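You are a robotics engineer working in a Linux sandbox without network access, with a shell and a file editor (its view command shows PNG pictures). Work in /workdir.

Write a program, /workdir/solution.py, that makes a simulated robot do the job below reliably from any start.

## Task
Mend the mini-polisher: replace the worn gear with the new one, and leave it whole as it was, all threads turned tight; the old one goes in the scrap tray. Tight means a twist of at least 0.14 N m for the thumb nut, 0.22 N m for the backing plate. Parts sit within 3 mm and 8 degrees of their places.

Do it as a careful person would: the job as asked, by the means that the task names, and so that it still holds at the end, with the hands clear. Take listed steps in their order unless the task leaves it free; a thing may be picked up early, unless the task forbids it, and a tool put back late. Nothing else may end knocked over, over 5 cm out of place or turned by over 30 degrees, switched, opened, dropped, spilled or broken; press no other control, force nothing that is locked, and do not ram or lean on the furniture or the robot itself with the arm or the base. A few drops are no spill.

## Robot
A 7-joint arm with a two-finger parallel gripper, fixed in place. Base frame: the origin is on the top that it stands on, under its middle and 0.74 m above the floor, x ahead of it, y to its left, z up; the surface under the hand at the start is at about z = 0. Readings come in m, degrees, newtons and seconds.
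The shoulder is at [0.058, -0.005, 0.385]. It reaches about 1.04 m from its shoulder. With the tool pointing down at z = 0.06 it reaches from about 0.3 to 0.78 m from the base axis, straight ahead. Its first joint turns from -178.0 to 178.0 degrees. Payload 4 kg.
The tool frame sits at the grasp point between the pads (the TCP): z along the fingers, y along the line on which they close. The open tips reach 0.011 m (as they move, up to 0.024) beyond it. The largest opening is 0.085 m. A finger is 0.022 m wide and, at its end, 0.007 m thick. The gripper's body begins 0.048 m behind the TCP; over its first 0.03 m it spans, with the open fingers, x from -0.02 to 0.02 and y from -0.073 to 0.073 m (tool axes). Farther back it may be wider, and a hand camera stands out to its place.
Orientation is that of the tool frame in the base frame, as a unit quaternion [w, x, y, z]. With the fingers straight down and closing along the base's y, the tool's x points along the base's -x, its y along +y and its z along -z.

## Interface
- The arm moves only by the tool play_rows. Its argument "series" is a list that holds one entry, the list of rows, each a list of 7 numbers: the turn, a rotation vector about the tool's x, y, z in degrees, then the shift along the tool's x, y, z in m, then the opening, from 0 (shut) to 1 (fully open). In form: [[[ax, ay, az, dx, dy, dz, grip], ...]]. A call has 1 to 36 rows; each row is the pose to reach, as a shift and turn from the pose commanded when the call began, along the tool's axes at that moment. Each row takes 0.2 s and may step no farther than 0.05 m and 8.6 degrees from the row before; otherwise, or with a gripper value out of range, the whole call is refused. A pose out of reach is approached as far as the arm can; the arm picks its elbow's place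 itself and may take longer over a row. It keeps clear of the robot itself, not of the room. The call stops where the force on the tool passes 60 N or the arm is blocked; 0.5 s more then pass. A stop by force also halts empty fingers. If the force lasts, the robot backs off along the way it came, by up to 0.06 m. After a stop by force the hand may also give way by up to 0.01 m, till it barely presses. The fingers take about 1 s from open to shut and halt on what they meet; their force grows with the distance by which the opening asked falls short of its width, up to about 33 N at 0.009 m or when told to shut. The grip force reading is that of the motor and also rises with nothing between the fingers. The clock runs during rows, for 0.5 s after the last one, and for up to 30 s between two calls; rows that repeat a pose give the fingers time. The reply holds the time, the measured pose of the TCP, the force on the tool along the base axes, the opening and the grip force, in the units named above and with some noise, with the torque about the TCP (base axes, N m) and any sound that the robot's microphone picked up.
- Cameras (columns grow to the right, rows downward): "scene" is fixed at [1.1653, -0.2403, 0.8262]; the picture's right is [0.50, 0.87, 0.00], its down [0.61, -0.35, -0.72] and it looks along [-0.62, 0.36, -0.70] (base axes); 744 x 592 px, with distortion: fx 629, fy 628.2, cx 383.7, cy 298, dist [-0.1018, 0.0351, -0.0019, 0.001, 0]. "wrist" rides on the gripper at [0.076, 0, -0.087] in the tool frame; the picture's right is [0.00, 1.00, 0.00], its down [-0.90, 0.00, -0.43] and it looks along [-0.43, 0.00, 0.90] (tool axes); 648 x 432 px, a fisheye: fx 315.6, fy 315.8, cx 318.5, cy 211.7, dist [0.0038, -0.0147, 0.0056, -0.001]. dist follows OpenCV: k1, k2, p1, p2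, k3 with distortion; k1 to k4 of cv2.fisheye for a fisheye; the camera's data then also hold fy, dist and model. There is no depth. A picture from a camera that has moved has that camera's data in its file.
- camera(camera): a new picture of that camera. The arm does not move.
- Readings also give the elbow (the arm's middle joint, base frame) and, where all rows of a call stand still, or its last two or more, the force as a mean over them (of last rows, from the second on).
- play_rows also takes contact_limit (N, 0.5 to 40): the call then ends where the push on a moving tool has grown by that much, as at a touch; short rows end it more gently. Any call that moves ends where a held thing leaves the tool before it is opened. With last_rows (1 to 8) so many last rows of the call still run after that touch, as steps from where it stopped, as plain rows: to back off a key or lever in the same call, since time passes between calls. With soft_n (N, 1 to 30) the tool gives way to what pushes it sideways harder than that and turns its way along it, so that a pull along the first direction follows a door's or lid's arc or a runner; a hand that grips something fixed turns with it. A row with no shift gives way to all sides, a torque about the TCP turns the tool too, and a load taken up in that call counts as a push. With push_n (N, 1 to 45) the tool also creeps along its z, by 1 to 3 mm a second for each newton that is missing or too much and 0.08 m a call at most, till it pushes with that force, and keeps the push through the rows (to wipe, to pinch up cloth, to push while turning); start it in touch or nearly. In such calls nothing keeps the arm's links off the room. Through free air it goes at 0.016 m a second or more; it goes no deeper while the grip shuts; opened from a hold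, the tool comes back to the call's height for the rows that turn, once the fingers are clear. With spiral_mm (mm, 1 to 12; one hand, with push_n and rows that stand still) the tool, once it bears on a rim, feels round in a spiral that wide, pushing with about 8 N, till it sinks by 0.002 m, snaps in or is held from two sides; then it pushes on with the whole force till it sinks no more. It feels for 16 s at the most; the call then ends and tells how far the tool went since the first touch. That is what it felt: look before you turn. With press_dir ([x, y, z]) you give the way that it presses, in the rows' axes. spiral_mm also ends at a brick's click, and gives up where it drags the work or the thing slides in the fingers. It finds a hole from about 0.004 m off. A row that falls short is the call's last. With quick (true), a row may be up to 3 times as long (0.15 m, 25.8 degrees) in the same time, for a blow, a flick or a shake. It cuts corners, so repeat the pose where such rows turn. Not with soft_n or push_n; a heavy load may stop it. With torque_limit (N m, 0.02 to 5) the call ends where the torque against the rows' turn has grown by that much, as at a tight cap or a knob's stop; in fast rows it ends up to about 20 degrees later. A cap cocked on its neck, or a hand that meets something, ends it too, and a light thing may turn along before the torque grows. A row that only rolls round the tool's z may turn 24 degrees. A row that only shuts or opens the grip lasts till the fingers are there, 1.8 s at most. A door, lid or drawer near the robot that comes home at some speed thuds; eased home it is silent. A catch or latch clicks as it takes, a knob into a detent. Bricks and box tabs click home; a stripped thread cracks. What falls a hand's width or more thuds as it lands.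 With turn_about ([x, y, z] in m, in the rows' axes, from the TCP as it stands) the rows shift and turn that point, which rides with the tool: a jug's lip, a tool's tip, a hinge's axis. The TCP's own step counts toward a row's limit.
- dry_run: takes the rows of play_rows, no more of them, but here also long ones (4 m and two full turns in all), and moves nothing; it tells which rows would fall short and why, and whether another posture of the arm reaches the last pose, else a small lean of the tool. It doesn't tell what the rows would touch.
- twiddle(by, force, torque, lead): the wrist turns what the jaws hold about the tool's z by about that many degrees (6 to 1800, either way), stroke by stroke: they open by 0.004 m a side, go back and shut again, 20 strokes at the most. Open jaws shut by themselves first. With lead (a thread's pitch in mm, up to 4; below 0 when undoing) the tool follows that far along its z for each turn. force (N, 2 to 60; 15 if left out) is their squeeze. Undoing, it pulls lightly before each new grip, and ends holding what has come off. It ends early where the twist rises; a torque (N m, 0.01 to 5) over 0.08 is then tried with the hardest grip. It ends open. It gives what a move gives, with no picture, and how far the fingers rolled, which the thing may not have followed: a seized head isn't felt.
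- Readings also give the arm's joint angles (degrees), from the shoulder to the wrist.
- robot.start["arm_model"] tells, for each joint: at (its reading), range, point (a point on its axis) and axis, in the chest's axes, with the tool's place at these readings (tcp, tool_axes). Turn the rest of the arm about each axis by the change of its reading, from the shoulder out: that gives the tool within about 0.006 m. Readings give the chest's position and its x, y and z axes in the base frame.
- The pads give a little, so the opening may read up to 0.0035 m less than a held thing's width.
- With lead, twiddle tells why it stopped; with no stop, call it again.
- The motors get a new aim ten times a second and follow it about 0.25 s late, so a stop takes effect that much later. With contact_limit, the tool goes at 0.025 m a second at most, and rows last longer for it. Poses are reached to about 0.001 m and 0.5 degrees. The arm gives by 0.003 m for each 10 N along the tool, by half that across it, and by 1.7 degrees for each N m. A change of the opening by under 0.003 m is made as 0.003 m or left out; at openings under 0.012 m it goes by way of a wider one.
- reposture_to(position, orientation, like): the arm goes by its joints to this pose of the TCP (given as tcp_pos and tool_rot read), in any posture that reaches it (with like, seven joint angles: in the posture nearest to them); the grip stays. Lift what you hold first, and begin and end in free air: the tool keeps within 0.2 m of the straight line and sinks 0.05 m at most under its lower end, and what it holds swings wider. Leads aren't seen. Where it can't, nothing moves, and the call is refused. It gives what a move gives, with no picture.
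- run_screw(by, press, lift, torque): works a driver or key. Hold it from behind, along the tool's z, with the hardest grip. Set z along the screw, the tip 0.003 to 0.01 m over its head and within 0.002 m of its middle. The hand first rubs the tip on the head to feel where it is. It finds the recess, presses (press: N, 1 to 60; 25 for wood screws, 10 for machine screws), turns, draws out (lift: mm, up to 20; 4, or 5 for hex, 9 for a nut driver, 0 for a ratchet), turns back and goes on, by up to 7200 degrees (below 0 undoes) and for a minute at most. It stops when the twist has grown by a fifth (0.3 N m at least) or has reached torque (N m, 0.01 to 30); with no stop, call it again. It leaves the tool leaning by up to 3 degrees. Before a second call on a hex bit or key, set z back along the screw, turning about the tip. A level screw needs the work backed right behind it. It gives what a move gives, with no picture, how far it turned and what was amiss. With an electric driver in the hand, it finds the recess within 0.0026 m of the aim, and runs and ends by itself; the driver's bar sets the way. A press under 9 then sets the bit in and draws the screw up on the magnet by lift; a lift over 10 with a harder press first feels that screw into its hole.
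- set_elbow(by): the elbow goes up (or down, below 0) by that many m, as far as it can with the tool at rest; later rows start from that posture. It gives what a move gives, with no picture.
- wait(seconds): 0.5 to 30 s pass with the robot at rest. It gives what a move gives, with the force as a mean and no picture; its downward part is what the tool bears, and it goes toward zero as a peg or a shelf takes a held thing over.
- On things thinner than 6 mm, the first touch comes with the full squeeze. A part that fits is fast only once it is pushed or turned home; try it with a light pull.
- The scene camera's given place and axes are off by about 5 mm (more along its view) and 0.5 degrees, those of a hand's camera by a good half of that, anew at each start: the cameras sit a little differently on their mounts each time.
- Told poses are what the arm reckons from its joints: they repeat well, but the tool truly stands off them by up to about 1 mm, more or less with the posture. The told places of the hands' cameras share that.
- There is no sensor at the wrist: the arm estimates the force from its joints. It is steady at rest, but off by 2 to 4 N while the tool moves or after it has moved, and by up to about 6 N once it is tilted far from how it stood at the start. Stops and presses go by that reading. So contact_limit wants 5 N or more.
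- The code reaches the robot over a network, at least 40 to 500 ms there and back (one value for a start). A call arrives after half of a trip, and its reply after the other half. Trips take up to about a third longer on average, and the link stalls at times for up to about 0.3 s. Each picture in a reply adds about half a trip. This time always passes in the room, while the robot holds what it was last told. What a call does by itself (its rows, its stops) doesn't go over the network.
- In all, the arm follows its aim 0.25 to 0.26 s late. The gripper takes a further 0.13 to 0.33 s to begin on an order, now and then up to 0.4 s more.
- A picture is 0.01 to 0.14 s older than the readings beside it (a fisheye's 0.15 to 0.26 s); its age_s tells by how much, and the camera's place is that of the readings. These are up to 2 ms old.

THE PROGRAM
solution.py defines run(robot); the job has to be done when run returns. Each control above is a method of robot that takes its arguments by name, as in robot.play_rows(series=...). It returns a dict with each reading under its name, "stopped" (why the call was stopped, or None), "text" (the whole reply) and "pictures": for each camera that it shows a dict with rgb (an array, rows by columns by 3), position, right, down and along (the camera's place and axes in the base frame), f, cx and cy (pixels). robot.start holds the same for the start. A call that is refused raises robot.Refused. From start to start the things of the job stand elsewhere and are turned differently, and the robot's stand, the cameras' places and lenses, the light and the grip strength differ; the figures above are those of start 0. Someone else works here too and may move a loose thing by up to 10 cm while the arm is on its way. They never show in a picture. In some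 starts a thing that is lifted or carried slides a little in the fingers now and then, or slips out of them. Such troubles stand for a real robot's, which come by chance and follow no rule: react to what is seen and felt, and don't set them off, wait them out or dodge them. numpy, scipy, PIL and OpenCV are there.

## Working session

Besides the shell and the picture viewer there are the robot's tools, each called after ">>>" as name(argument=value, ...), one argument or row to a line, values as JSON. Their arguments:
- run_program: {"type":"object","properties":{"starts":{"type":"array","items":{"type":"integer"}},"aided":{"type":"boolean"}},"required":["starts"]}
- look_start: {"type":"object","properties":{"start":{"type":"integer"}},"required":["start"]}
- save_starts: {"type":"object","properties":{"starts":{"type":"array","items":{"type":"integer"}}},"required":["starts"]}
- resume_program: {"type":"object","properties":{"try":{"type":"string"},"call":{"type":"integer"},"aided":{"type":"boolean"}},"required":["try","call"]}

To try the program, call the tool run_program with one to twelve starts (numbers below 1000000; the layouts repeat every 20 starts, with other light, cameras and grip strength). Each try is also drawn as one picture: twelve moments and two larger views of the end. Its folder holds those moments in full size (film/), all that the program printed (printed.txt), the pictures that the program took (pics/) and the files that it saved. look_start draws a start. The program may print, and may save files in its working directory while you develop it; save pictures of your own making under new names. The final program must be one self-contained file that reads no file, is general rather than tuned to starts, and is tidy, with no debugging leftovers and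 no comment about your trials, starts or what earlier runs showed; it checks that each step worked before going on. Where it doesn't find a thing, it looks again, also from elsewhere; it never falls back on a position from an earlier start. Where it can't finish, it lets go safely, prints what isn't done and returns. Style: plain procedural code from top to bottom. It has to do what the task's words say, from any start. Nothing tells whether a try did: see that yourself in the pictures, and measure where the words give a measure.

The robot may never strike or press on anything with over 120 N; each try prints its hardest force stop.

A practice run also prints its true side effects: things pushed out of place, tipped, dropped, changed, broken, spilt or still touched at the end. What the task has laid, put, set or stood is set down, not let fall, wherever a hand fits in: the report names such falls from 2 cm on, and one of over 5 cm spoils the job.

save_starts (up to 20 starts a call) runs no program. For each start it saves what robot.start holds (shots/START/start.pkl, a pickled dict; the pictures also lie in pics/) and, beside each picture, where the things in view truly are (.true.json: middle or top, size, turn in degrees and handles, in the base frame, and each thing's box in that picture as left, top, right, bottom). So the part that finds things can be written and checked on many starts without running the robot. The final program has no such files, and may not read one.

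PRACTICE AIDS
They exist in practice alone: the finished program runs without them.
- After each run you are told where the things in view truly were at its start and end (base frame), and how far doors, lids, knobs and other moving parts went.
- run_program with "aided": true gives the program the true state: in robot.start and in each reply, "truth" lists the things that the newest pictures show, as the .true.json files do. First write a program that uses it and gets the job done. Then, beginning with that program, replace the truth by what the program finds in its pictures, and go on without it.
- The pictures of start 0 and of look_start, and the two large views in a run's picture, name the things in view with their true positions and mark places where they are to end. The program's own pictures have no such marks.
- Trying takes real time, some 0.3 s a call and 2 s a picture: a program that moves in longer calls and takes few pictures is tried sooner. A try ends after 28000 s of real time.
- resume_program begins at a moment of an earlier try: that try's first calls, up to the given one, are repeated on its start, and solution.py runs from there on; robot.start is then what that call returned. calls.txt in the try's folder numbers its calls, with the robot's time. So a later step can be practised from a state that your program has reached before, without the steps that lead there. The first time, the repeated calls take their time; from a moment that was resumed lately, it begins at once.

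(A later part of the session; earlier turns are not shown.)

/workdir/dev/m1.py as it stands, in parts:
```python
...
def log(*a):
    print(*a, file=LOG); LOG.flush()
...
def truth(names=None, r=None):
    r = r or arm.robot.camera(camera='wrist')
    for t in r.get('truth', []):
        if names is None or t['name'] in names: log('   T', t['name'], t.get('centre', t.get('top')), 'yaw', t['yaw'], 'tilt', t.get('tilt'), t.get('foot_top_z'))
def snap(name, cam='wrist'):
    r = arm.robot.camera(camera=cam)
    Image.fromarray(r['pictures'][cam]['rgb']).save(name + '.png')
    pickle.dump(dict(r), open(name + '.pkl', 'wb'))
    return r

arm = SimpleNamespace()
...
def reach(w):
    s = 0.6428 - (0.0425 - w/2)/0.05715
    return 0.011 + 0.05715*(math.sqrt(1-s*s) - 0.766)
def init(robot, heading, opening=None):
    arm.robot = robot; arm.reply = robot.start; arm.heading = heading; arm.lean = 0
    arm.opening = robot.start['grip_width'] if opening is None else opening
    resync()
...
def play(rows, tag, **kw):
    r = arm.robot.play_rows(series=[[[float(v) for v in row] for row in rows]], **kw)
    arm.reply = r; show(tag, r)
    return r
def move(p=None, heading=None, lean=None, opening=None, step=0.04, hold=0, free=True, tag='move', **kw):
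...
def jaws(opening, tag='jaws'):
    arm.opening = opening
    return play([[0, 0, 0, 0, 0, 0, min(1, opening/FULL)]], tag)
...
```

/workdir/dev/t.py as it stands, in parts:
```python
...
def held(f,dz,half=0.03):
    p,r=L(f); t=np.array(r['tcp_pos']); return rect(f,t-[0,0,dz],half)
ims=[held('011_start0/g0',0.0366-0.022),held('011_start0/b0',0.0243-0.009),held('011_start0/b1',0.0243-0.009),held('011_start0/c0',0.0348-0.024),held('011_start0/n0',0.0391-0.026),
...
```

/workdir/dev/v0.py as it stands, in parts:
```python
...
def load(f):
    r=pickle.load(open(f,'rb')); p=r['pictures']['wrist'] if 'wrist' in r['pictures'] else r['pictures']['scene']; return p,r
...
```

View /workdir/pics/a.png

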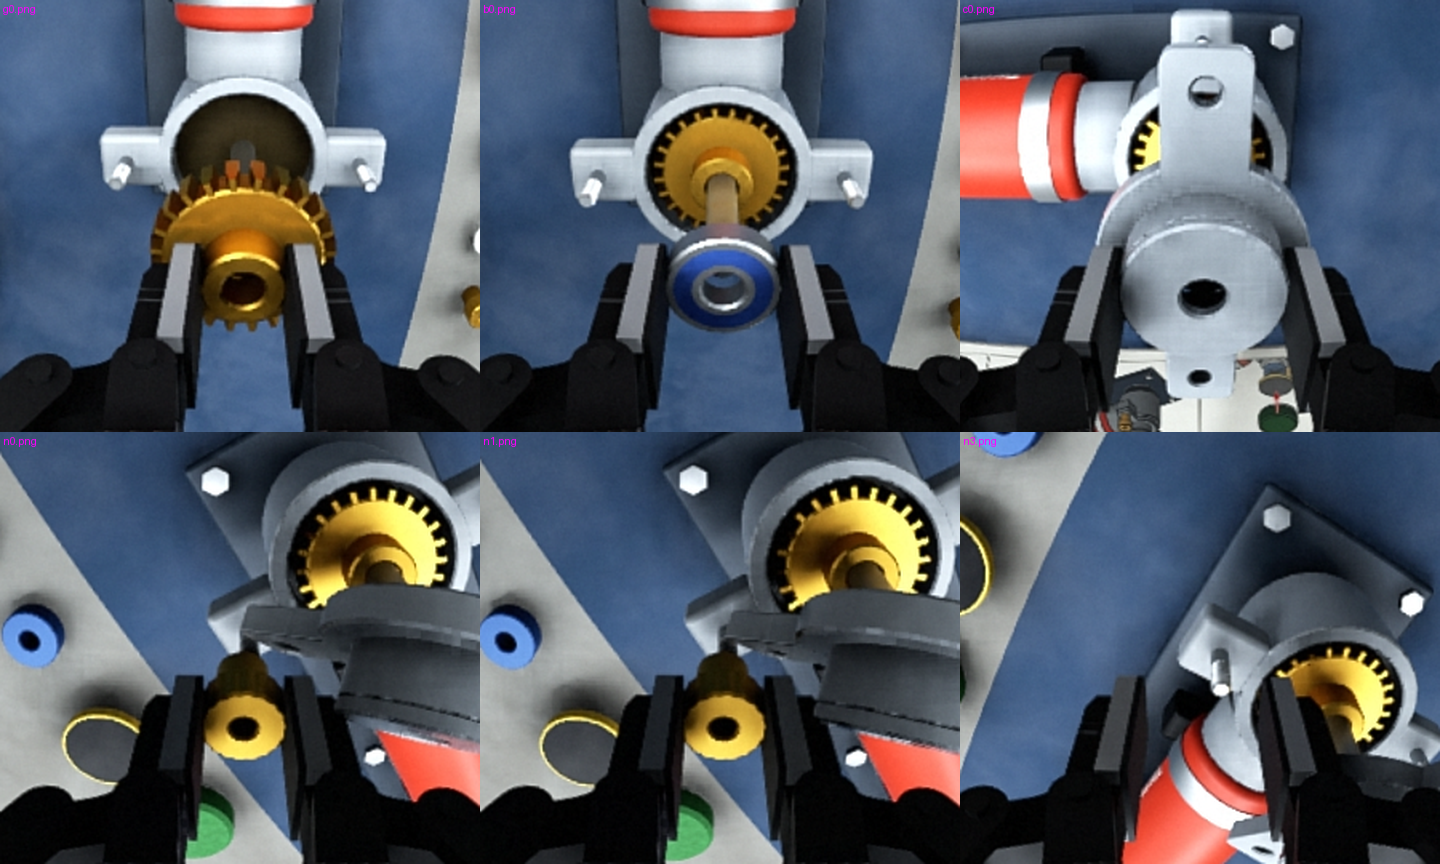

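```bash
cd /workdir; python3 - <<'EOF'
import pickle,numpy as np
from scipy.spatial.transform import Rotation as Rot
np.set_printoptions(precision=4,suppress=True,linewidth=170)
print(pickle.load(open('runs/011_start0/g0.pkl','rb')).keys())
for s in range(0,20,2):
    d=pickle.load(open(f'shots/{s}/start.pkl','rb')); p=d['pictures']['wrist']; q=d['tool_rot']; R=Rot.from_quat(q[1:]+q[:1]).as_matrix()
    print(s,R.T@(p['position']-d['tcp_pos']),R.T@p['right'],R.T@p['along'],p['f'],p['cx'],p['cy'],p['dist'],p['rgb'].shape)
EOF
sed -i "s/p,r=L(f); t=np.array(r\['tcp_pos'\]); return rect(f,t-\[0,0,dz\],half)/p,r=L(f); R=np.column_stack([p['right'],p['down'],p['along']])@np.array([[0,1,0],[-0.9029,0,-0.4299],[-0.4299,0,0.9029]]); t=p['position']-R@[0.0762,0,-0.0867]; return rect(f,t+R[:,2]*dz,half)/" dev/t.py; python3 dev/t.py
```

```text
dict_keys(['stopped', 'text', 'taken', 'truth', 'pictures'])
0 [ 0.0762 -0.0001 -0.0867] [ 0.0008  1.     -0.0016] [-0.4299  0.0018  0.9029] 315.6 318.5 211.7 [ 0.0038 -0.0147  0.0056 -0.001 ] (432, 648, 3)
2 [ 0.0765 -0.0002 -0.0867] [-0.0018  1.     -0.0006] [-0.431  -0.0002  0.9023] 315.6 318.5 211.7 [ 0.0038 -0.0147  0.0056 -0.001 ] (432, 648, 3)
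4 [ 0.0762  0.0002 -0.0868] [0.0004 1.     0.0025] [-0.4306 -0.002   0.9025] 315.6 318.5 211.7 [ 0.0038 -0.0147  0.0056 -0.001 ] (432, 648, 3)
6 [ 0.0768 -0.0001 -0.0865] [ 0.0028  1.     -0.0003] [-0.4307  0.0015  0.9025] 315.6 318.5 211.7 [ 0.0038 -0.0147  0.0056 -0.001 ] (432, 648, 3)
8 [ 0.0764 -0.0001 -0.087 ] [-0.001   1.      0.0008] [-0.4303 -0.0011  0.9027] 315.6 318.5 211.7 [ 0.0038 -0.0147  0.0056 -0.001 ] (432, 648, 3)
10 [ 0.0761  0.     -0.0866] [-0.0013  1.      0.0012] [-0.4317 -0.0017  0.902 ] 315.6 318.5 211.7 [ 0.0038 -0.0147  0.0056 -0.001 ] (432, 648, 3)
12 [ 0.0764 -0.0001 -0.0867] [-0.0008  1.     -0.0006] [-0.4316  0.0001  0.902 ] 315.6 318.5 211.7 [ 0.0038 -0.0147  0.0056 -0.001 ] (432, 648, 3)
14 [ 0.0761 -0.0001 -0.0867] [-0.0001  1.     -0.0006] [-0.4298  0.0004  0.9029] 315.6 318.5 211.7 [ 0.0038 -0.0147  0.0056 -0.001 ] (432, 648, 3)
16 [ 0.0763 -0.0001 -0.0868] [-0.0012  1.      0.0001] [-0.4306 -0.0006  0.9026] 315.6 318.5 211.7 [ 0.0038 -0.0147  0.0056 -0.001 ] (432, 648, 3)
18 [ 0.076   0.0001 -0.0868] [0.0004 1.     0.0007] [-0.4304 -0.0005  0.9027] 315.6 318.5 211.7 [ 0.0038 -0.0147  0.0056 -0.001 ] (432, 648, 3)
```

View /workdir/pics/a.png

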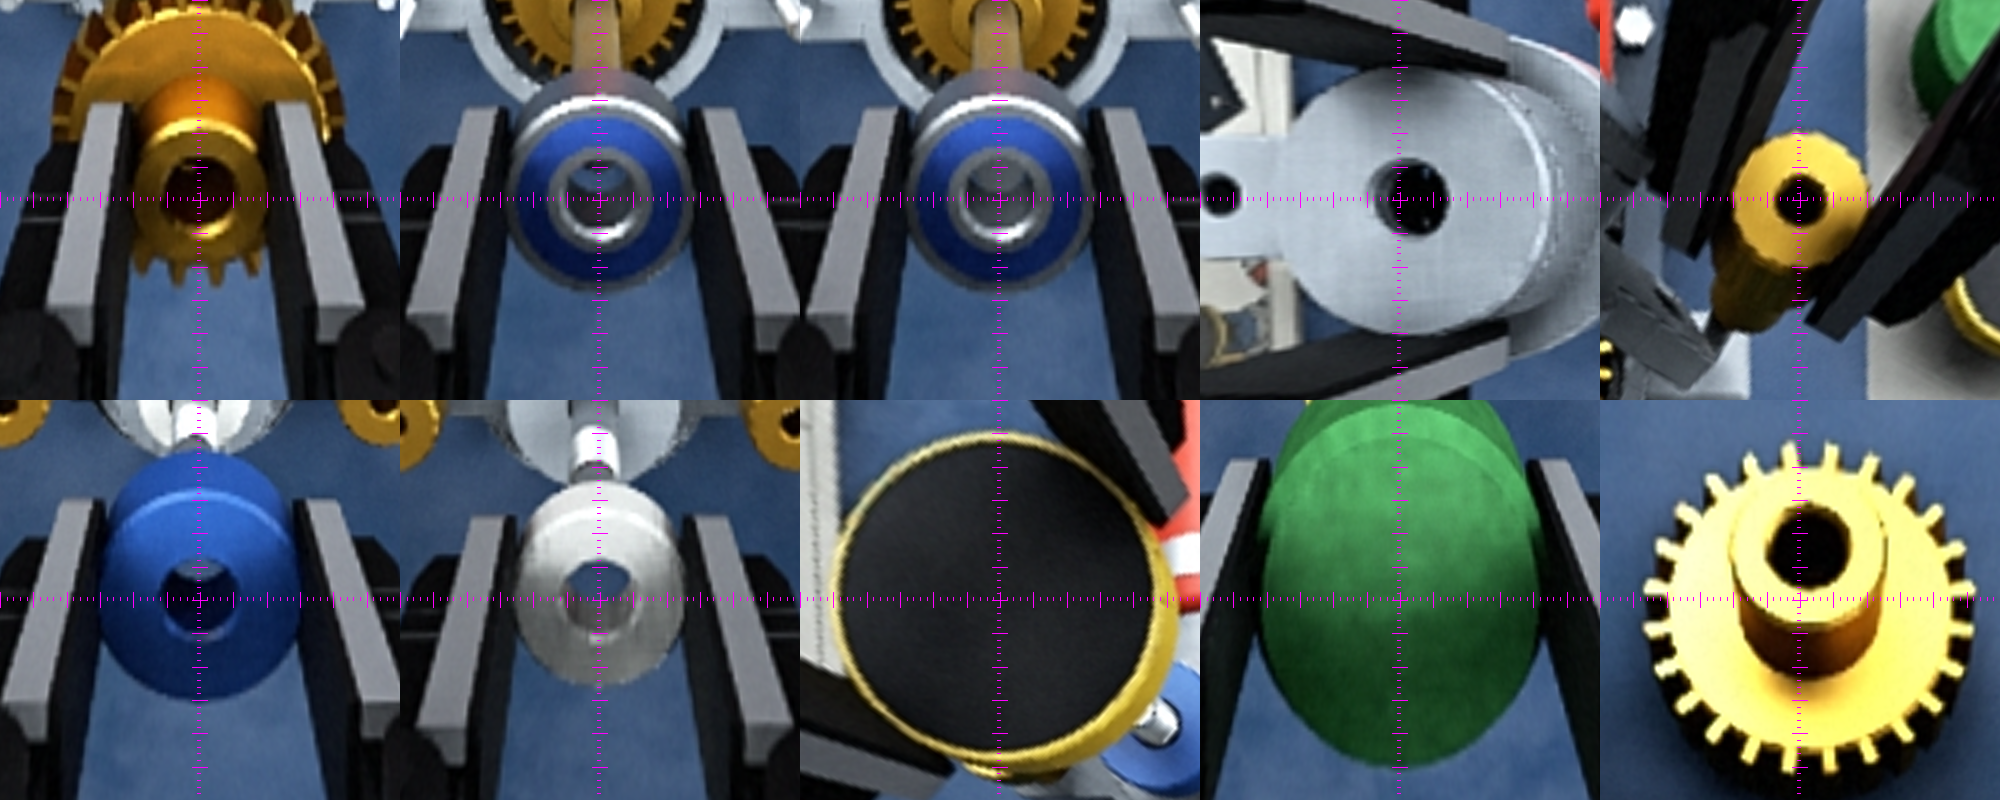

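```bash
cd /workdir; cat > dev/e1.py <<'EOF'
off = np.array([-0.0002, 0.0009])
def take(xy, z, w, a=0, g=0):
    move([*(np.array(xy)+off), 0.1], a, opening=w+0.012); move([*(np.array(xy)+off), z+reach(w)]); jaws(g); move([arm.p[0], arm.p[1], 0.18])
def run(robot):
    init(robot, 0)
    c = np.array([0.4898, 0.1409]); n1 = c+[0, -0.046]; n2 = c+[0, 0.046]
    take([0.313, 0.261], 0.0125, 0.022)
    z0 = 0.0125+reach(0.022)
    move([*c, 0.18]); move([*c, z0+0.134])
    move([*c, z0+0.122], step=0.002, contact_limit=6, free=False, tag='enter')
    move([*c, z0+0.059], step=0.005, contact_limit=8, free=False, tag='seat'); truth(['new gear'])
    jaws(0.030); move([*c, 0.17])
    move([0.559, -0.1, 0.17]); take([0.559, -0.1], 0.0007, 0.03); z0 = arm.p[2]*0+0.0007+reach(0.03)
    move([*c, 0.18]); move([*c, z0+0.134]); truth(['ball bearing'], snap('b0'))
    for dx, dy in [(3, 0), (2, 0), (1, 0), (0, 0), (-0.5, 0), (-1, 0), (-1.5, 0), (-2, 0), (-3, 0), (-0.5, 1), (-0.5, -1), (-0.5, 2), (-0.5, -2)]:
        q = c+np.array([dx, dy])/1000
        move([*q, z0+0.134], free=False); a = np.array(arm.reply['tcp_pos'])
        r = move([*q, z0+0.08], step=0.002, contact_limit=5, free=False, tag='enter')
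        b = np.array(r['tcp_pos'])
        log('PROBE', dx, dy, ((b[:2]-c)*1000).round(1), 'bottom', round((b[2]-z0)*1000, 1))
        move([*q, z0+0.134], free=False)
    truth(['ball bearing'], snap('b1'))
EOF
cat dev/m1.py dev/e1.py > solution.py
```

```text
(no output)
```

>>> resume_program(
  try="010_start0",
  call=202,
  aided=true,
)

```text
start 0: the program ran to its end; ended at 593 s after 59 calls; force stops 0; side effects: mini bearing is still touched; picture: runs/012_start0/film.png
truly, at the start (base frame, m): new gear middle [0.313, 0.261, 0.011], turned 82.0 degrees; gear cover middle [0.49, 0.14, 0.087], turned 0.0 degrees; grease seal middle [0.49, 0.14, 0.103], turned 0.0 degrees; dust collar middle [0.49, 0.14, 0.113], turned 0.0 degrees; foam pad middle [0.49, 0.14, 0.154], turned 0.0 degrees; thumb nut middle [0.49, 0.094, 0.096], turned 0.0 degrees; thumb nut middle [0.49, 0.186, 0.096], turned 0.0 degrees; backing plate middle [0.49, 0.14, 0.13], turned 0.0 degrees; scrap tray top [0.855, 0.21, 0.004], turned 0.0 degrees; leaflet middle [0.586, 0.409, 0.133], turned 2.0 degrees
truly, at the end (base frame, m): new gear middle [0.49, 0.141, 0.074], turned 81.0 degrees; ball bearing middle [0.49, 0.139, 0.138], turned 0.0 degrees; gear cover middle [0.47, -0.1, 0.012], turned 0.0 degrees; grease seal middle [0.411, -0.02, 0.004], turned 1.0 degrees; dust collar middle [0.47, -0.021, 0.006], turned 0.0 degrees; foam pad middle [0.619, -0.02, 0.011], turned 0.0 degrees; thumb nut middle [0.361, -0.021, 0.013], turned 74.0 degrees; thumb nut middle [0.361, -0.081, 0.013], turned 75.0 degrees; backing plate middle [0.541, -0.021, 0.012], turned -45.0 degrees; worn gear middle [0.631, -0.1, 0.011], turned 0.0 degrees; scrap tray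 top [0.855, 0.21, 0.004], turned 0.0 degrees; leaflet middle [0.586, 0.409, 0.133], turned 2.0 degrees; scrap tray middle [0.855, 0.21, 0.015], turned 0.0 degrees
```

```bash
cd /workdir; D=$(ls -d runs/*/ | tail -1); cat ${D}log.txt | grep -v -E "^move|^jaws.*gf 0|^setdown|^enter" | cut -c1-170 ;  tail -1 ${D}calls.txt
```

```text
jaws t 502.9 p [0.3122, 0.2619, 0.0368] a 0.1 F [-0.55, -0.26, -0.19] T [0.06, 0.07, 0.11] w 0.0216 gf 32.9 J7 -59.4 
seat t 514.7 p [0.4889, 0.1406, 0.0995] a 0.0 F [-1.0, -1.0, 1.4] T [0.02, 0.01, -0.04] w 0.0216 gf 33.2 J7 -29.6 stopped in row 13: the force on the tool changed by as m
   T new gear [0.49, 0.14, 0.074] yaw 82.0 tilt 0 [0.063, 0.085]
jaws t 527.3 p [0.5584, -0.0996, 0.0252] a 0.0 F [0.17, 0.42, -0.67] T [0.07, 0.02, -0.04] w 0.03 gf 33.3 J7 -1.2 
   T ball bearing [0.491, 0.14, 0.138] yaw 0.0 tilt 0 [0.134, 0.143]
PROBE 3 0 [3.2 0.5] bottom 131.8
PROBE 2 0 [2.  0.3] bottom 131.7
PROBE 1 0 [0.9 0.1] bottom 131.5
PROBE 0 0 [-0.1 -0.1] bottom 130.1
PROBE -0.5 0 [-0.3  0. ] bottom 130.2
PROBE -1 0 [-1.1  0.4] bottom 130.3
PROBE -1.5 0 [-0.8  0.2] bottom 130.3
PROBE -2 0 [-1.7  0.1] bottom 130.1
PROBE -3 0 [-1.9  0.1] bottom 130.5
PROBE -0.5 1 [-0.5  0.4] bottom 130.2
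PROBE -0.5 -1 [-0.4 -1.1] bottom 130.1
PROBE -0.5 2 [-0.6  0.5] bottom 130.1
PROBE -0.5 -2 [-0.7 -1. ] bottom 130.3
   T ball bearing [0.49, 0.139, 0.138] yaw 0.0 tilt 1 [0.133, 0.143]
261 592.9 s camera
```

```bash
cd /workdir; cat > dev/e1.py <<'EOF'
off = np.array([-0.0002, 0.0009])
def take(xy, z, w, a=0, g=0):
    move([*(np.array(xy)+off), 0.1], a, opening=w+0.012); move([*(np.array(xy)+off), z+reach(w)]); jaws(g); move([arm.p[0], arm.p[1], 0.18])
def run(robot):
    init(robot, 0)
    c = np.array([0.4898, 0.1409]); n1 = c+[0, -0.046]; n2 = c+[0, 0.046]
    take([0.313, 0.261], 0.0125, 0.022)
    z0 = 0.0125+reach(0.022)
    move([*c, 0.18]); move([*c, z0+0.134])
    move([*c, z0+0.122], step=0.002, contact_limit=6, free=False, tag='enter')
    move([*c, z0+0.059], step=0.005, contact_limit=8, free=False, tag='seat')
    jaws(0.030); move([*c, 0.135]); jaws(0); p = arm.p.copy(); log(arm.reply['joint angles'])
    for d in [(0,0,0),(3,0,0),(-3,0,0),(0,3,0),(0,-3,0),(0,0,4),(0,0,-4),(0,0,0)]:
        r = move(p+np.array(d)/1000, hold=3, free=False)
        log('STIFF', d, ((np.array(r['tcp_pos'])-p)*1000).round(1), r['mean force'], r['wrist_torque'], r['tool_rot'], r['joint angles'])
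    jaws(0.03); move([*c, 0.17])
    move([0.559, -0.1, 0.17]); take([0.559, -0.1], 0.0007, 0.03); z0 = 0.0007+reach(0.03)
    move([*c, 0.18]); move([*c, z0+0.134]); truth(['ball bearing'], snap('b0'))
    q = c+[-0.001, 0]
    move([*q, z0+0.134], free=False)
    r = move([*q, z0+0.08], step=0.002, contact_limit=5, free=False, tag='enter')
    r = play([[0,0,0,0,0,0,0]]*5, 'spiral', push_n=15, spiral_mm=2); truth(['ball bearing'], snap('b1'))
    r = play([[0,0,0,0,0,0,0]]*15, 'push', push_n=18); truth(['ball bearing'], snap('b2'))
EOF
cat dev/m1.py dev/e1.py > solution.py
```

```text
(no output)
```

>>> resume_program(
  try="010_start0",
  call=202,
  aided=true,
)

```text
start 0: the program ran to its end; ended at 579 s after 35 calls; force stops 0; side effects: mini bearing is still touched; picture: runs/013_start0/film.png
truly, at the start (base frame, m): new gear middle [0.313, 0.261, 0.011], turned 82.0 degrees; gear cover middle [0.49, 0.14, 0.087], turned 0.0 degrees; grease seal middle [0.49, 0.14, 0.103], turned 0.0 degrees; dust collar middle [0.49, 0.14, 0.113], turned 0.0 degrees; foam pad middle [0.49, 0.14, 0.154], turned 0.0 degrees; thumb nut middle [0.49, 0.094, 0.096], turned 0.0 degrees; thumb nut middle [0.49, 0.186, 0.096], turned 0.0 degrees; backing plate middle [0.49, 0.14, 0.13], turned 0.0 degrees; scrap tray top [0.855, 0.21, 0.004], turned 0.0 degrees; leaflet middle [0.586, 0.409, 0.133], turned 2.0 degrees
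truly, at the end (base frame, m): new gear middle [0.49, 0.141, 0.074], turned 82.0 degrees; ball bearing middle [0.491, 0.141, 0.131], turned 0.0 degrees; gear cover middle [0.47, -0.1, 0.012], turned 0.0 degrees; grease seal middle [0.411, -0.02, 0.004], turned 1.0 degrees; dust collar middle [0.47, -0.021, 0.006], turned 0.0 degrees; foam pad middle [0.619, -0.02, 0.011], turned 0.0 degrees; thumb nut middle [0.361, -0.021, 0.013], turned 74.0 degrees; thumb nut middle [0.361, -0.081, 0.013], turned 75.0 degrees; backing plate middle [0.541, -0.021, 0.012], turned -45.0 degrees; worn gear middle [0.631, -0.1, 0.011], turned 0.0 degrees; scrap tray top [0.855, 0.21, 0.004], turned 0.0 degrees; leaflet middle [0.586, 0.409, 0.133], turned 2.0 degrees; scrap tray middle [0.855, 0.21, 0.015], turned 0.0 degrees
```

```bash
cd /workdir; D=$(ls -d runs/*/ | tail -1); cat ${D}log.txt | grep -v -E "^move|^jaws.*gf 0|^setdown" | cut -c1-330 ;  tail -1 ${D}calls.txt
```

```text
jaws t 502.9 p [0.3122, 0.2619, 0.0368] a 0.1 F [-0.55, -0.26, -0.19] T [0.06, 0.07, 0.11] w 0.0216 gf 32.9 J7 -59.4 
enter t 510.9 p [0.4891, 0.141, 0.1581] a 0.0 F [-0.2, 0.6, -0.6] T [-0.07, 0.02, -0.08] w 0.0216 gf 32.3 J7 -28.4 
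seat t 514.7 p [0.4889, 0.1406, 0.0995] a 0.0 F [-1.0, -1.0, 1.4] T [0.02, 0.01, -0.04] w 0.0216 gf 33.2 J7 -29.6 stopped in row 13: the force on the tool changed by as much 
jaws t 520.5 p [0.4893, 0.1404, 0.1362] a 0.0 F [0.29, -1.14, 0.0] T [-0.28, 0.12, -0.3] w 0.01 gf 32.6 J7 -28.6 
[11.3, 41.2, -10.0, 104.6, 11.7, 35.1, -28.6]
STIFF (0, 0, 0) [-0.5 -0.5  1. ] [0.34, -2.92, 0.3] [0.14, -0.04, -0.07] [0.002, 1.0, 0.0, 0.0] [11.4, 41.2, -10.0, 104.6, 11.8, 35.2, -28.6]
STIFF (3, 0, 0) [-0.4 -0.4  1. ] [-3.99, -3.22, 1.6] [-0.36, 0.14, -0.25] [0.003, 1.0, 0.0, -0.002] [11.4, 41.4, -10.1, 104.2, 11.7, 35.7, -28.5]
STIFF (-3, 0, 0) [-0.6 -0.5  1. ] [5.16, -2.31, 0.08] [-0.01, 0.11, 0.09] [0.001, 1.0, 0.0, 0.003] [11.5, 41.1, -9.8, 105.0, 11.8, 34.7, -28.7]
STIFF (0, 3, 0) [-0.6 -0.4  1. ] [0.43, -6.74, 0.26] [0.12, 0.02, -0.04] [0.003, 1.0, -0.001, 0.001] [11.6, 41.2, -9.8, 104.7, 11.8, 35.1, -28.8]
STIFF (0, -3, 0) [-0.5 -0.5  1. ] [0.59, 2.72, 0.1] [-0.21, 0.1, -0.15] [0.002, 1.0, -0.001, 0.001] [11.5, 41.2, -9.9, 104.7, 11.7, 35.1, -28.6]
STIFF (0, 0, 4) [-0.5 -0.5  1. ] [2.64, 0.99, -8.68] [-0.24, 0.09, -0.1] [0.001, 1.0, 0.0, 0.001] [11.3, 41.2, -10.0, 104.7, 11.6, 35.0, -28.4]
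STIFF (0, 0, -4) [-0.5 -0.5  1. ] [-2.74, -1.01, 5.74] [-0.21, 0.23, -0.33] [0.001, 1.0, 0.0, 0.001] [11.3, 41.2, -10.0, 104.7, 11.6, 35.0, -28.4]
STIFF (0, 0, 0) [-0.5 -0.5  1. ] [-0.49, -0.25, 0.32] [0.06, 0.03, -0.35] [0.001, 1.0, 0.0, 0.001] [11.3, 41.2, -10.0, 104.7, 11.6, 35.1, -28.4]
jaws t 545.2 p [0.558, -0.0994, 0.0249] a 0.0 F [0.07, 0.62, 0.39] T [-0.1, 0.12, -0.06] w 0.03 gf 32.7 J7 -1.1 
   T ball bearing [0.491, 0.14, 0.138] yaw 0.0 tilt 0 [0.134, 0.143]
enter t 556.0 p [0.4893, 0.141, 0.1542] a 0.0 F [-0.2, 0.5, 1.2] T [-0.04, 0.09, -0.12] w 0.03 gf 32.1 J7 -28.3 stopped in row 5: the force on the tool changed by as much a
spiral t 573.6 p [0.4885, 0.1411, 0.1523] a 0.2 F [-1.14, -2.05, 7.96] T [0.17, 0.13, 0.09] w 0.03 gf 33.1 J7 -27.3 
    | the tool went since the first touch: [-0.0007, 0.0001, -0.0021]
   T ball bearing [0.49, 0.141, 0.132] yaw 0.0 tilt 1 [0.127, 0.137]
push t 578.4 p [0.489, 0.141, 0.1506] a -0.3 F [-4.81, -0.91, 17.23] T [0.09, 0.16, -0.01] w 0.03 gf 32.8 J7 -27.5 
   T ball bearing [0.491, 0.141, 0.131] yaw 0.0 tilt 1 [0.126, 0.135]
237 579.0 s camera
```

```bash
cd /workdir; cat > dev/e1.py <<'EOF'
off = np.array([-0.0002, 0.0009])
def take(xy, z, w, a=0, g=0):
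    move([*(np.array(xy)+off), 0.1], a, opening=w+0.012); move([*(np.array(xy)+off), z+reach(w)]); jaws(g); move([arm.p[0], arm.p[1], 0.18])
def run(robot):
    init(robot, 0)
    c = np.array([0.4898, 0.1409]); n1 = c+[0, -0.046]; n2 = c+[0, 0.046]
    rad = np.array([0.43, 0.14, 0])/0.452
    take([0.313, 0.261], 0.0125, 0.022)
    z0 = 0.0125+reach(0.022)
    move([*c, 0.18]); move([*c, z0+0.134])
    move([*c, z0+0.122], step=0.002, contact_limit=6, free=False, tag='enter')
    move([*c, z0+0.059], step=0.005, contact_limit=8, free=False, tag='seat')
    jaws(0.03); move([*c, 0.17])
    move([0.559, -0.1, 0.17]); take([0.559, -0.1], 0.0007, 0.03); z0 = 0.0007+reach(0.03)
    move([*c, 0.18]); move([*c, z0+0.134]); truth(['ball bearing'], snap('b0'))
    q = c+[-0.001, 0]
    move([*q, z0+0.134], free=False)
    r = move([*q, z0+0.08], step=0.002, contact_limit=5, free=False, tag='enter')
    base = np.array(r['tcp_pos'])
    def servo(dz, tag):
        F = np.array(arm.reply.get('mean force', [0, 0, 0])); lag = arm.reply['tcp_pos'][2]-arm.p[2]
        return move([*(base[:2]-rad[:2]*0.42*(lag-dz*0.5)), arm.p[2]+dz], hold=2, free=False, tag=tag)
    for i in range(10):
        servo(-0.002, 'push'); truth(['ball bearing'])
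    move([*base[:2], arm.reply['tcp_pos'][2]], free=False); jaws(0.038); move([*c, 0.17]); jaws(0.014); truth(['ball bearing'], snap('b1'))
    r = move([*c, 0.12], step=0.003, contact_limit=5, free=False, tag='touch'); base = np.array([*c, 0])
    for i in range(12):
        r = servo(-0.005, 'press')
        if r['mean force'][2] > 25: break
    truth(['ball bearing'], snap('b2'))
    move([*c, 0.13]); jaws(0.038); move([*c, 0.0855+reach(0.03)]); jaws(0)
    for i in range(12):
        r = servo(0.005, 'pull')
    truth(['ball bearing'], snap('b3'))
EOF
cat dev/m1.py dev/e1.py > solution.py
```

```text
(no output)
```

>>> resume_program(
  try="010_start0",
  call=202,
  aided=true,
)

```text
start 0: the program ran to its end; ended at 612 s after 74 calls; force stops 0; side effects: mini bearing is still touched; picture: runs/014_start0/film.png
truly, at the start (base frame, m): new gear middle [0.313, 0.261, 0.011], turned 82.0 degrees; gear cover middle [0.49, 0.14, 0.087], turned 0.0 degrees; grease seal middle [0.49, 0.14, 0.103], turned 0.0 degrees; dust collar middle [0.49, 0.14, 0.113], turned 0.0 degrees; foam pad middle [0.49, 0.14, 0.154], turned 0.0 degrees; thumb nut middle [0.49, 0.094, 0.096], turned 0.0 degrees; thumb nut middle [0.49, 0.186, 0.096], turned 0.0 degrees; backing plate middle [0.49, 0.14, 0.13], turned 0.0 degrees; scrap tray top [0.855, 0.21, 0.004], turned 0.0 degrees; leaflet middle [0.586, 0.409, 0.133], turned 2.0 degrees
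truly, at the end (base frame, m): new gear middle [0.49, 0.141, 0.074], turned 82.0 degrees; ball bearing middle [0.49, 0.14, 0.149], turned 0.0 degrees; gear cover middle [0.47, -0.1, 0.012], turned 0.0 degrees; grease seal middle [0.411, -0.02, 0.004], turned 1.0 degrees; dust collar middle [0.47, -0.021, 0.006], turned 0.0 degrees; foam pad middle [0.619, -0.02, 0.011], turned 0.0 degrees; thumb nut middle [0.361, -0.021, 0.013], turned 74.0 degrees; thumb nut middle [0.361, -0.081, 0.013], turned 75.0 degrees; backing plate middle [0.541, -0.021, 0.012], turned -45.0 degrees; worn gear middle [0.631, -0.1, 0.011], turned 0.0 degrees; scrap tray top [0.855, 0.21, 0.004], turned 0.0 degrees; leaflet middle [0.586, 0.409, 0.133], turned 2.0 degrees; scrap tray middle [0.855, 0.21, 0.015], turned 0.0 degrees
```

```bash
cd /workdir; D=$(ls -d runs/*/ | tail -1); cat ${D}log.txt | grep -v -E "^move|^jaws.*gf 0|^setdown" | sed -E 's/ T \[[^]]*\]//; s/ J7.*//; s/ a [-0-9.]+//' | cut -c1-130 ;  tail -1 ${D}calls.txt
```

```text
jaws t 502.9 p [0.3122, 0.2619, 0.0368] F [-0.55, -0.26, -0.19] w 0.0216 gf 32.9
enter t 510.9 p [0.4891, 0.141, 0.1581] F [-0.2, 0.6, -0.6] w 0.0216 gf 32.3
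seat t 514.7 p [0.4889, 0.1406, 0.0995] F [-1.0, -1.0, 1.4] w 0.0216 gf 33.2
jaws t 526.7 p [0.5584, -0.0994, 0.0252] F [-0.32, 0.55, 0.08] w 0.03 gf 33.3
   T ball bearing [0.491, 0.14, 0.138] yaw 0.0 tilt 0 [0.134, 0.143]
enter t 537.9 p [0.4885, 0.14, 0.1546] F [1.4, 0.6, 0.0] w 0.03 gf 33.4
push t 539.5 p [0.4885, 0.14, 0.1546] F [0.69, 1.42, 3.55] w 0.03 gf 32.4
   T ball bearing [0.49, 0.14, 0.134] yaw 0.0 tilt 0 [0.129, 0.138]
push t 541.9 p [0.4884, 0.1399, 0.1546] F [1.27, 1.43, 6.59] w 0.03 gf 33.0
   T ball bearing [0.49, 0.14, 0.134] yaw 0.0 tilt 0 [0.129, 0.138]
push t 544.1 p [0.4884, 0.1399, 0.1544] F [0.41, 1.27, 10.13] w 0.03 gf 32.7
   T ball bearing [0.49, 0.14, 0.134] yaw 0.0 tilt 0 [0.129, 0.138]
push t 546.4 p [0.4886, 0.1402, 0.1537] F [1.78, 1.4, 11.54] w 0.03 gf 32.4
   T ball bearing [0.49, 0.14, 0.133] yaw 0.0 tilt 1 [0.129, 0.138]
push t 548.8 p [0.4886, 0.1402, 0.1533] F [0.73, 0.97, 15.41] w 0.03 gf 32.3
   T ball bearing [0.49, 0.14, 0.133] yaw 0.0 tilt 1 [0.128, 0.138]
push t 551.1 p [0.4886, 0.1401, 0.1529] F [0.55, 2.14, 17.77] w 0.03 gf 33.1
   T ball bearing [0.49, 0.14, 0.132] yaw 0.0 tilt 1 [0.127, 0.137]
push t 553.4 p [0.4882, 0.1402, 0.1509] F [1.21, 1.37, 18.6] w 0.03 gf 33.1
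   T ball bearing [0.49, 0.14, 0.13] yaw 0.0 tilt 1 [0.126, 0.135]
push t 555.7 p [0.4884, 0.1403, 0.149] F [1.28, 1.77, 19.03] w 0.03 gf 33.2
   T ball bearing [0.49, 0.14, 0.129] yaw 0.0 tilt 1 [0.124, 0.133]
push t 557.9 p [0.4885, 0.1402, 0.1471] F [-0.28, 1.57, 19.12] w 0.03 gf 32.6
   T ball bearing [0.49, 0.14, 0.126] yaw 0.0 tilt 1 [0.122, 0.131]
push t 560.3 p [0.4883, 0.1402, 0.1452] F [1.3, 0.84, 19.37] w 0.03 gf 32.2
   T ball bearing [0.49, 0.14, 0.125] yaw 0.0 tilt 1 [0.12, 0.129]
   T ball bearing [0.49, 0.14, 0.125] yaw 0.0 tilt 0 [0.12, 0.129]
touch t 570.2 p [0.4898, 0.1404, 0.1533] F [-0.3, -0.3, 1.4] w 0.014 gf 0.1
press t 571.7 p [0.4899, 0.1404, 0.1533] F [-2.33, -0.15, 10.78] w 0.014 gf 0.1
press t 573.3 p [0.4898, 0.1405, 0.1528] F [-1.5, -1.01, 18.56] w 0.014 gf 0.1
press t 574.9 p [0.4896, 0.1403, 0.1481] F [0.17, 0.6, 18.11] w 0.014 gf 0.0
press t 576.5 p [0.4893, 0.1404, 0.1436] F [0.94, -0.21, 17.64] w 0.014 gf 0.1
press t 578.1 p [0.4893, 0.14, 0.139] F [0.7, 0.39, 18.66] w 0.014 gf 0.1
press t 579.6 p [0.4892, 0.1402, 0.1335] F [1.32, 0.91, 18.77] w 0.014 gf 0.1
press t 581.2 p [0.4894, 0.1402, 0.1288] F [1.3, 0.17, 18.1] w 0.014 gf 0.1
press t 582.7 p [0.4896, 0.1402, 0.1237] F [0.82, 0.4, 17.91] w 0.014 gf 0.0
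press t 584.3 p [0.4895, 0.1402, 0.1185] F [0.31, 0.31, 17.99] w 0.014 gf 0.0
press t 586.0 p [0.4896, 0.1402, 0.1182] F [-2.12, -0.38, 27.9] w 0.014 gf 0.3
   T ball bearing [0.49, 0.14, 0.09] yaw 0.0 tilt 1 [0.085, 0.094]
jaws t 592.8 p [0.4903, 0.1402, 0.1099] F [-0.59, 0.58, -1.11] w 0.03 gf 32.6
pull t 594.3 p [0.4903, 0.1402, 0.1099] F [2.02, 1.84, -9.88] w 0.03 gf 32.5
pull t 595.9 p [0.4906, 0.1406, 0.1135] F [-1.93, 0.17, -15.23] w 0.03 gf 32.6
pull t 597.4 p [0.4911, 0.1407, 0.1228] F [-3.2, -0.17, -14.64] w 0.03 gf 33.6
pull t 599.0 p [0.4907, 0.1404, 0.1283] F [-2.3, -0.31, -14.3] w 0.03 gf 32.8
pull t 600.6 p [0.4908, 0.1406, 0.1334] F [-1.01, -0.7, -15.12] w 0.03 gf 32.7
pull t 602.2 p [0.4911, 0.1406, 0.138] F [-1.98, -1.57, -15.16] w 0.03 gf 33.4
pull t 603.8 p [0.4908, 0.1407, 0.143] F [-2.14, -1.77, -15.56] w 0.03 gf 32.9
pull t 605.3 p [0.4909, 0.141, 0.1485] F [-2.89, -1.32, -15.21] w 0.03 gf 32.5
pull t 606.9 p [0.4913, 0.1409, 0.1542] F [-0.05, -0.07, -4.44] w 0.03 gf 33.2
pull t 608.4 p [0.4911, 0.1406, 0.1589] F [0.36, 0.16, -1.6] w 0.03 gf 32.5
pull t 610.0 p [0.4914, 0.1409, 0.1639] F [0.14, 0.33, -1.78] w 0.03 gf 32.5
pull t 611.5 p [0.4911, 0.1407, 0.1691] F [0.11, -0.54, -1.23] w 0.03 gf 32.1
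   T ball bearing [0.49, 0.14, 0.149] yaw 0.0 tilt 0 [0.144, 0.153]
276 612.0 s camera
```

```bash
cd /workdir; ls; ls dev runs; cat dev/m1.py
```

```text
dev
pics
runs
shots
solution.py
start0
truth_list.txt
dev:
base.py
cal0.npy
e1.py
m1.py
mont.py
t.py
v0.py

runs:
002_start0
003_start0
004_start0
005_start0
006_start0
007_start0
008_start0
009_start0
010_start0
011_start0
012_start0
013_start0
014_start0
import math
from types import SimpleNamespace
import cv2
import numpy as np
from scipy.optimize import least_squares
from scipy.spatial.transform import Rotation
import pickle
from PIL import Image
LOG = open('log.txt', 'a')
def log(*a):
    print(*a, file=LOG); LOG.flush()
def show(tag, r):
    R = quat_axes(r['tool_rot'])
    log(tag, 't', r['clock'], 'p', r['tcp_pos'], 'a %.1f' % math.degrees(math.atan2(R[1,0], R[0,0])), 'F', r.get('mean force', r['force']), 'T', r['wrist_torque'], 'w', r['grip_width'], 'gf', r['grip_force'], 'J7', r['joint angles'][6], (r['stopped'] or '')[:60])
    extra=[l for l in r['text'].split('\n') if not l.startswith(('clock','tcp_pos','tool_rot','force:','wrist_torque','grip_width','grip_force','joint angles','elbow','chest','joints allow','mean force','stopped in row'))]
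    if extra: log('    |', ' / '.join(extra)[:500])
def truth(names=None, r=None):
    r = r or arm.robot.camera(camera='wrist')
    for t in r.get('truth', []):
        if names is None or t['name'] in names: log('   T', t['name'], t.get('centre', t.get('top')), 'yaw', t['yaw'], 'tilt', t.get('tilt'), t.get('foot_top_z'))
def snap(name, cam='wrist'):
    r = arm.robot.camera(camera=cam)
    Image.fromarray(r['pictures'][cam]['rgb']).save(name + '.png')
    pickle.dump(dict(r), open(name + '.pkl', 'wb'))
    return r

arm = SimpleNamespace()
FULL = 0.085
def quat_axes(q):
    return Rotation.from_quat([q[1], q[2], q[3], q[0]]).as_matrix()
def tool_axes(heading, lean=0.0):
    return Rotation.from_euler('ZY', [heading, -lean], degrees=True).as_matrix() @ np.diag([1., -1., -1.])
def reach(w):
    s = 0.6428 - (0.0425 - w/2)/0.05715
    return 0.011 + 0.05715*(math.sqrt(1-s*s) - 0.766)
def init(robot, heading, opening=None):
    arm.robot = robot; arm.reply = robot.start; arm.heading = heading; arm.lean = 0
    arm.opening = robot.start['grip_width'] if opening is None else opening
    resync()
def resync():
    arm.p = np.array(arm.reply['tcp_pos']); arm.R = quat_axes(arm.reply['tool_rot']); arm.n = 1
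    a = math.degrees(math.atan2(arm.R[0, 1], -arm.R[1, 1]))
    arm.heading += (a - arm.heading + 180) % 360 - 180
def play(rows, tag, **kw):
    r = arm.robot.play_rows(series=[[[float(v) for v in row] for row in rows]], **kw)
    arm.reply = r; show(tag, r)
    return r
def move(p=None, heading=None, lean=None, opening=None, step=0.04, hold=0, free=True, tag='move', **kw):
    p = arm.p.copy() if p is None else np.array(p, float)
    heading = arm.heading if heading is None else heading
    lean = arm.lean if lean is None else lean
    if opening is not None: arm.opening = opening
    p0, h0, l0 = arm.p.copy(), arm.heading, arm.lean
    n = max(1, math.ceil(np.linalg.norm(p-p0)/step), math.ceil((abs(heading-h0)+abs(lean-l0))/7.5))
    for first in range(0, n, 22):
        rows = []
        for i in range(first+1, min(n, first+22)+1):
            s = i/n; q = p0+(p-p0)*s; h = h0+(heading-h0)*s; l = l0+(lean-l0)*s; R = tool_axes(h, l)
            rows.append([*Rotation.from_matrix(arm.R.T@R).as_rotvec(degrees=True), *(arm.R.T@(q-arm.p)), min(1, arm.opening/FULL)])
        r = play(rows+[rows[-1]]*hold, tag, **kw)
        seen = np.array(r['tcp_pos'])
        if 'out of reach' in r['text'] or 'push_n' in kw:
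            resync(); return r
        if r['stopped']:
            d = (q-arm.p)/max(np.linalg.norm(q-arm.p), 1e-9)
            if h == arm.heading and l == arm.lean: arm.p = arm.p + d*((seen-arm.p)@d); arm.R = R
            else: resync()
            return r
        arm.p, arm.R, arm.heading, arm.lean = q, R, h, l
        if free and np.linalg.norm(q-p0) > 0.005:
            arm.n += 1; k = max(1/arm.n, 0.1)
            arm.p = arm.p + k*(seen-arm.p)
            arm.R = arm.R @ Rotation.from_rotvec(k*Rotation.from_matrix(arm.R.T@quat_axes(r['tool_rot'])).as_rotvec()).as_matrix()
    return r
def up(dz, **kw): return move(arm.p+[0, 0, dz], **kw)
def jaws(opening, tag='jaws'):
    arm.opening = opening
    return play([[0, 0, 0, 0, 0, 0, min(1, opening/FULL)]], tag)
def roll(deg, dz=0.0, per=22.0, tag='roll', **kw):
    n = max(1, math.ceil(abs(deg)/per))
    r = play([[0, 0, deg*(i+1)/n, 0, 0, dz*(i+1)/n, min(1, arm.opening/FULL)] for i in range(n)], tag, **kw)
    if r['stopped'] or 'out of reach' in r['text'] or 'push_n' in kw:
        h0 = arm.heading; p0 = arm.p; arm.heading -= deg/2; resync()
        if 'push_n' not in kw: arm.p = p0 + [0, 0, -dz*(h0-arm.heading)/deg]
        arm.R = tool_axes(arm.heading)
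    else:
        arm.p = arm.p+[0, 0, -dz]; arm.heading -= deg; arm.R = arm.R @ Rotation.from_euler('z', deg, degrees=True).as_matrix()
    return r
def setdown(xy, z, opening, zt=0.18):
    move([*xy, arm.p[2]]); move([*xy, z+0.005])
    move([*xy, z-0.006], step=0.002, contact_limit=5, tag='setdown', free=False)
    jaws(opening); move([*xy, zt])
def unscrew(xy, pitch, width):
    for k in range(12):
        jaws(0)
        roll(-300, dz=-pitch*300/360)
        z = arm.p[2]
        r = up(0.004, hold=2, tag='pull', free=False)
        if r['mean force'][2] > -3.5:
            return
        move([*xy, z], opening=width+0.008, hold=3, free=False)
        roll(300)
```

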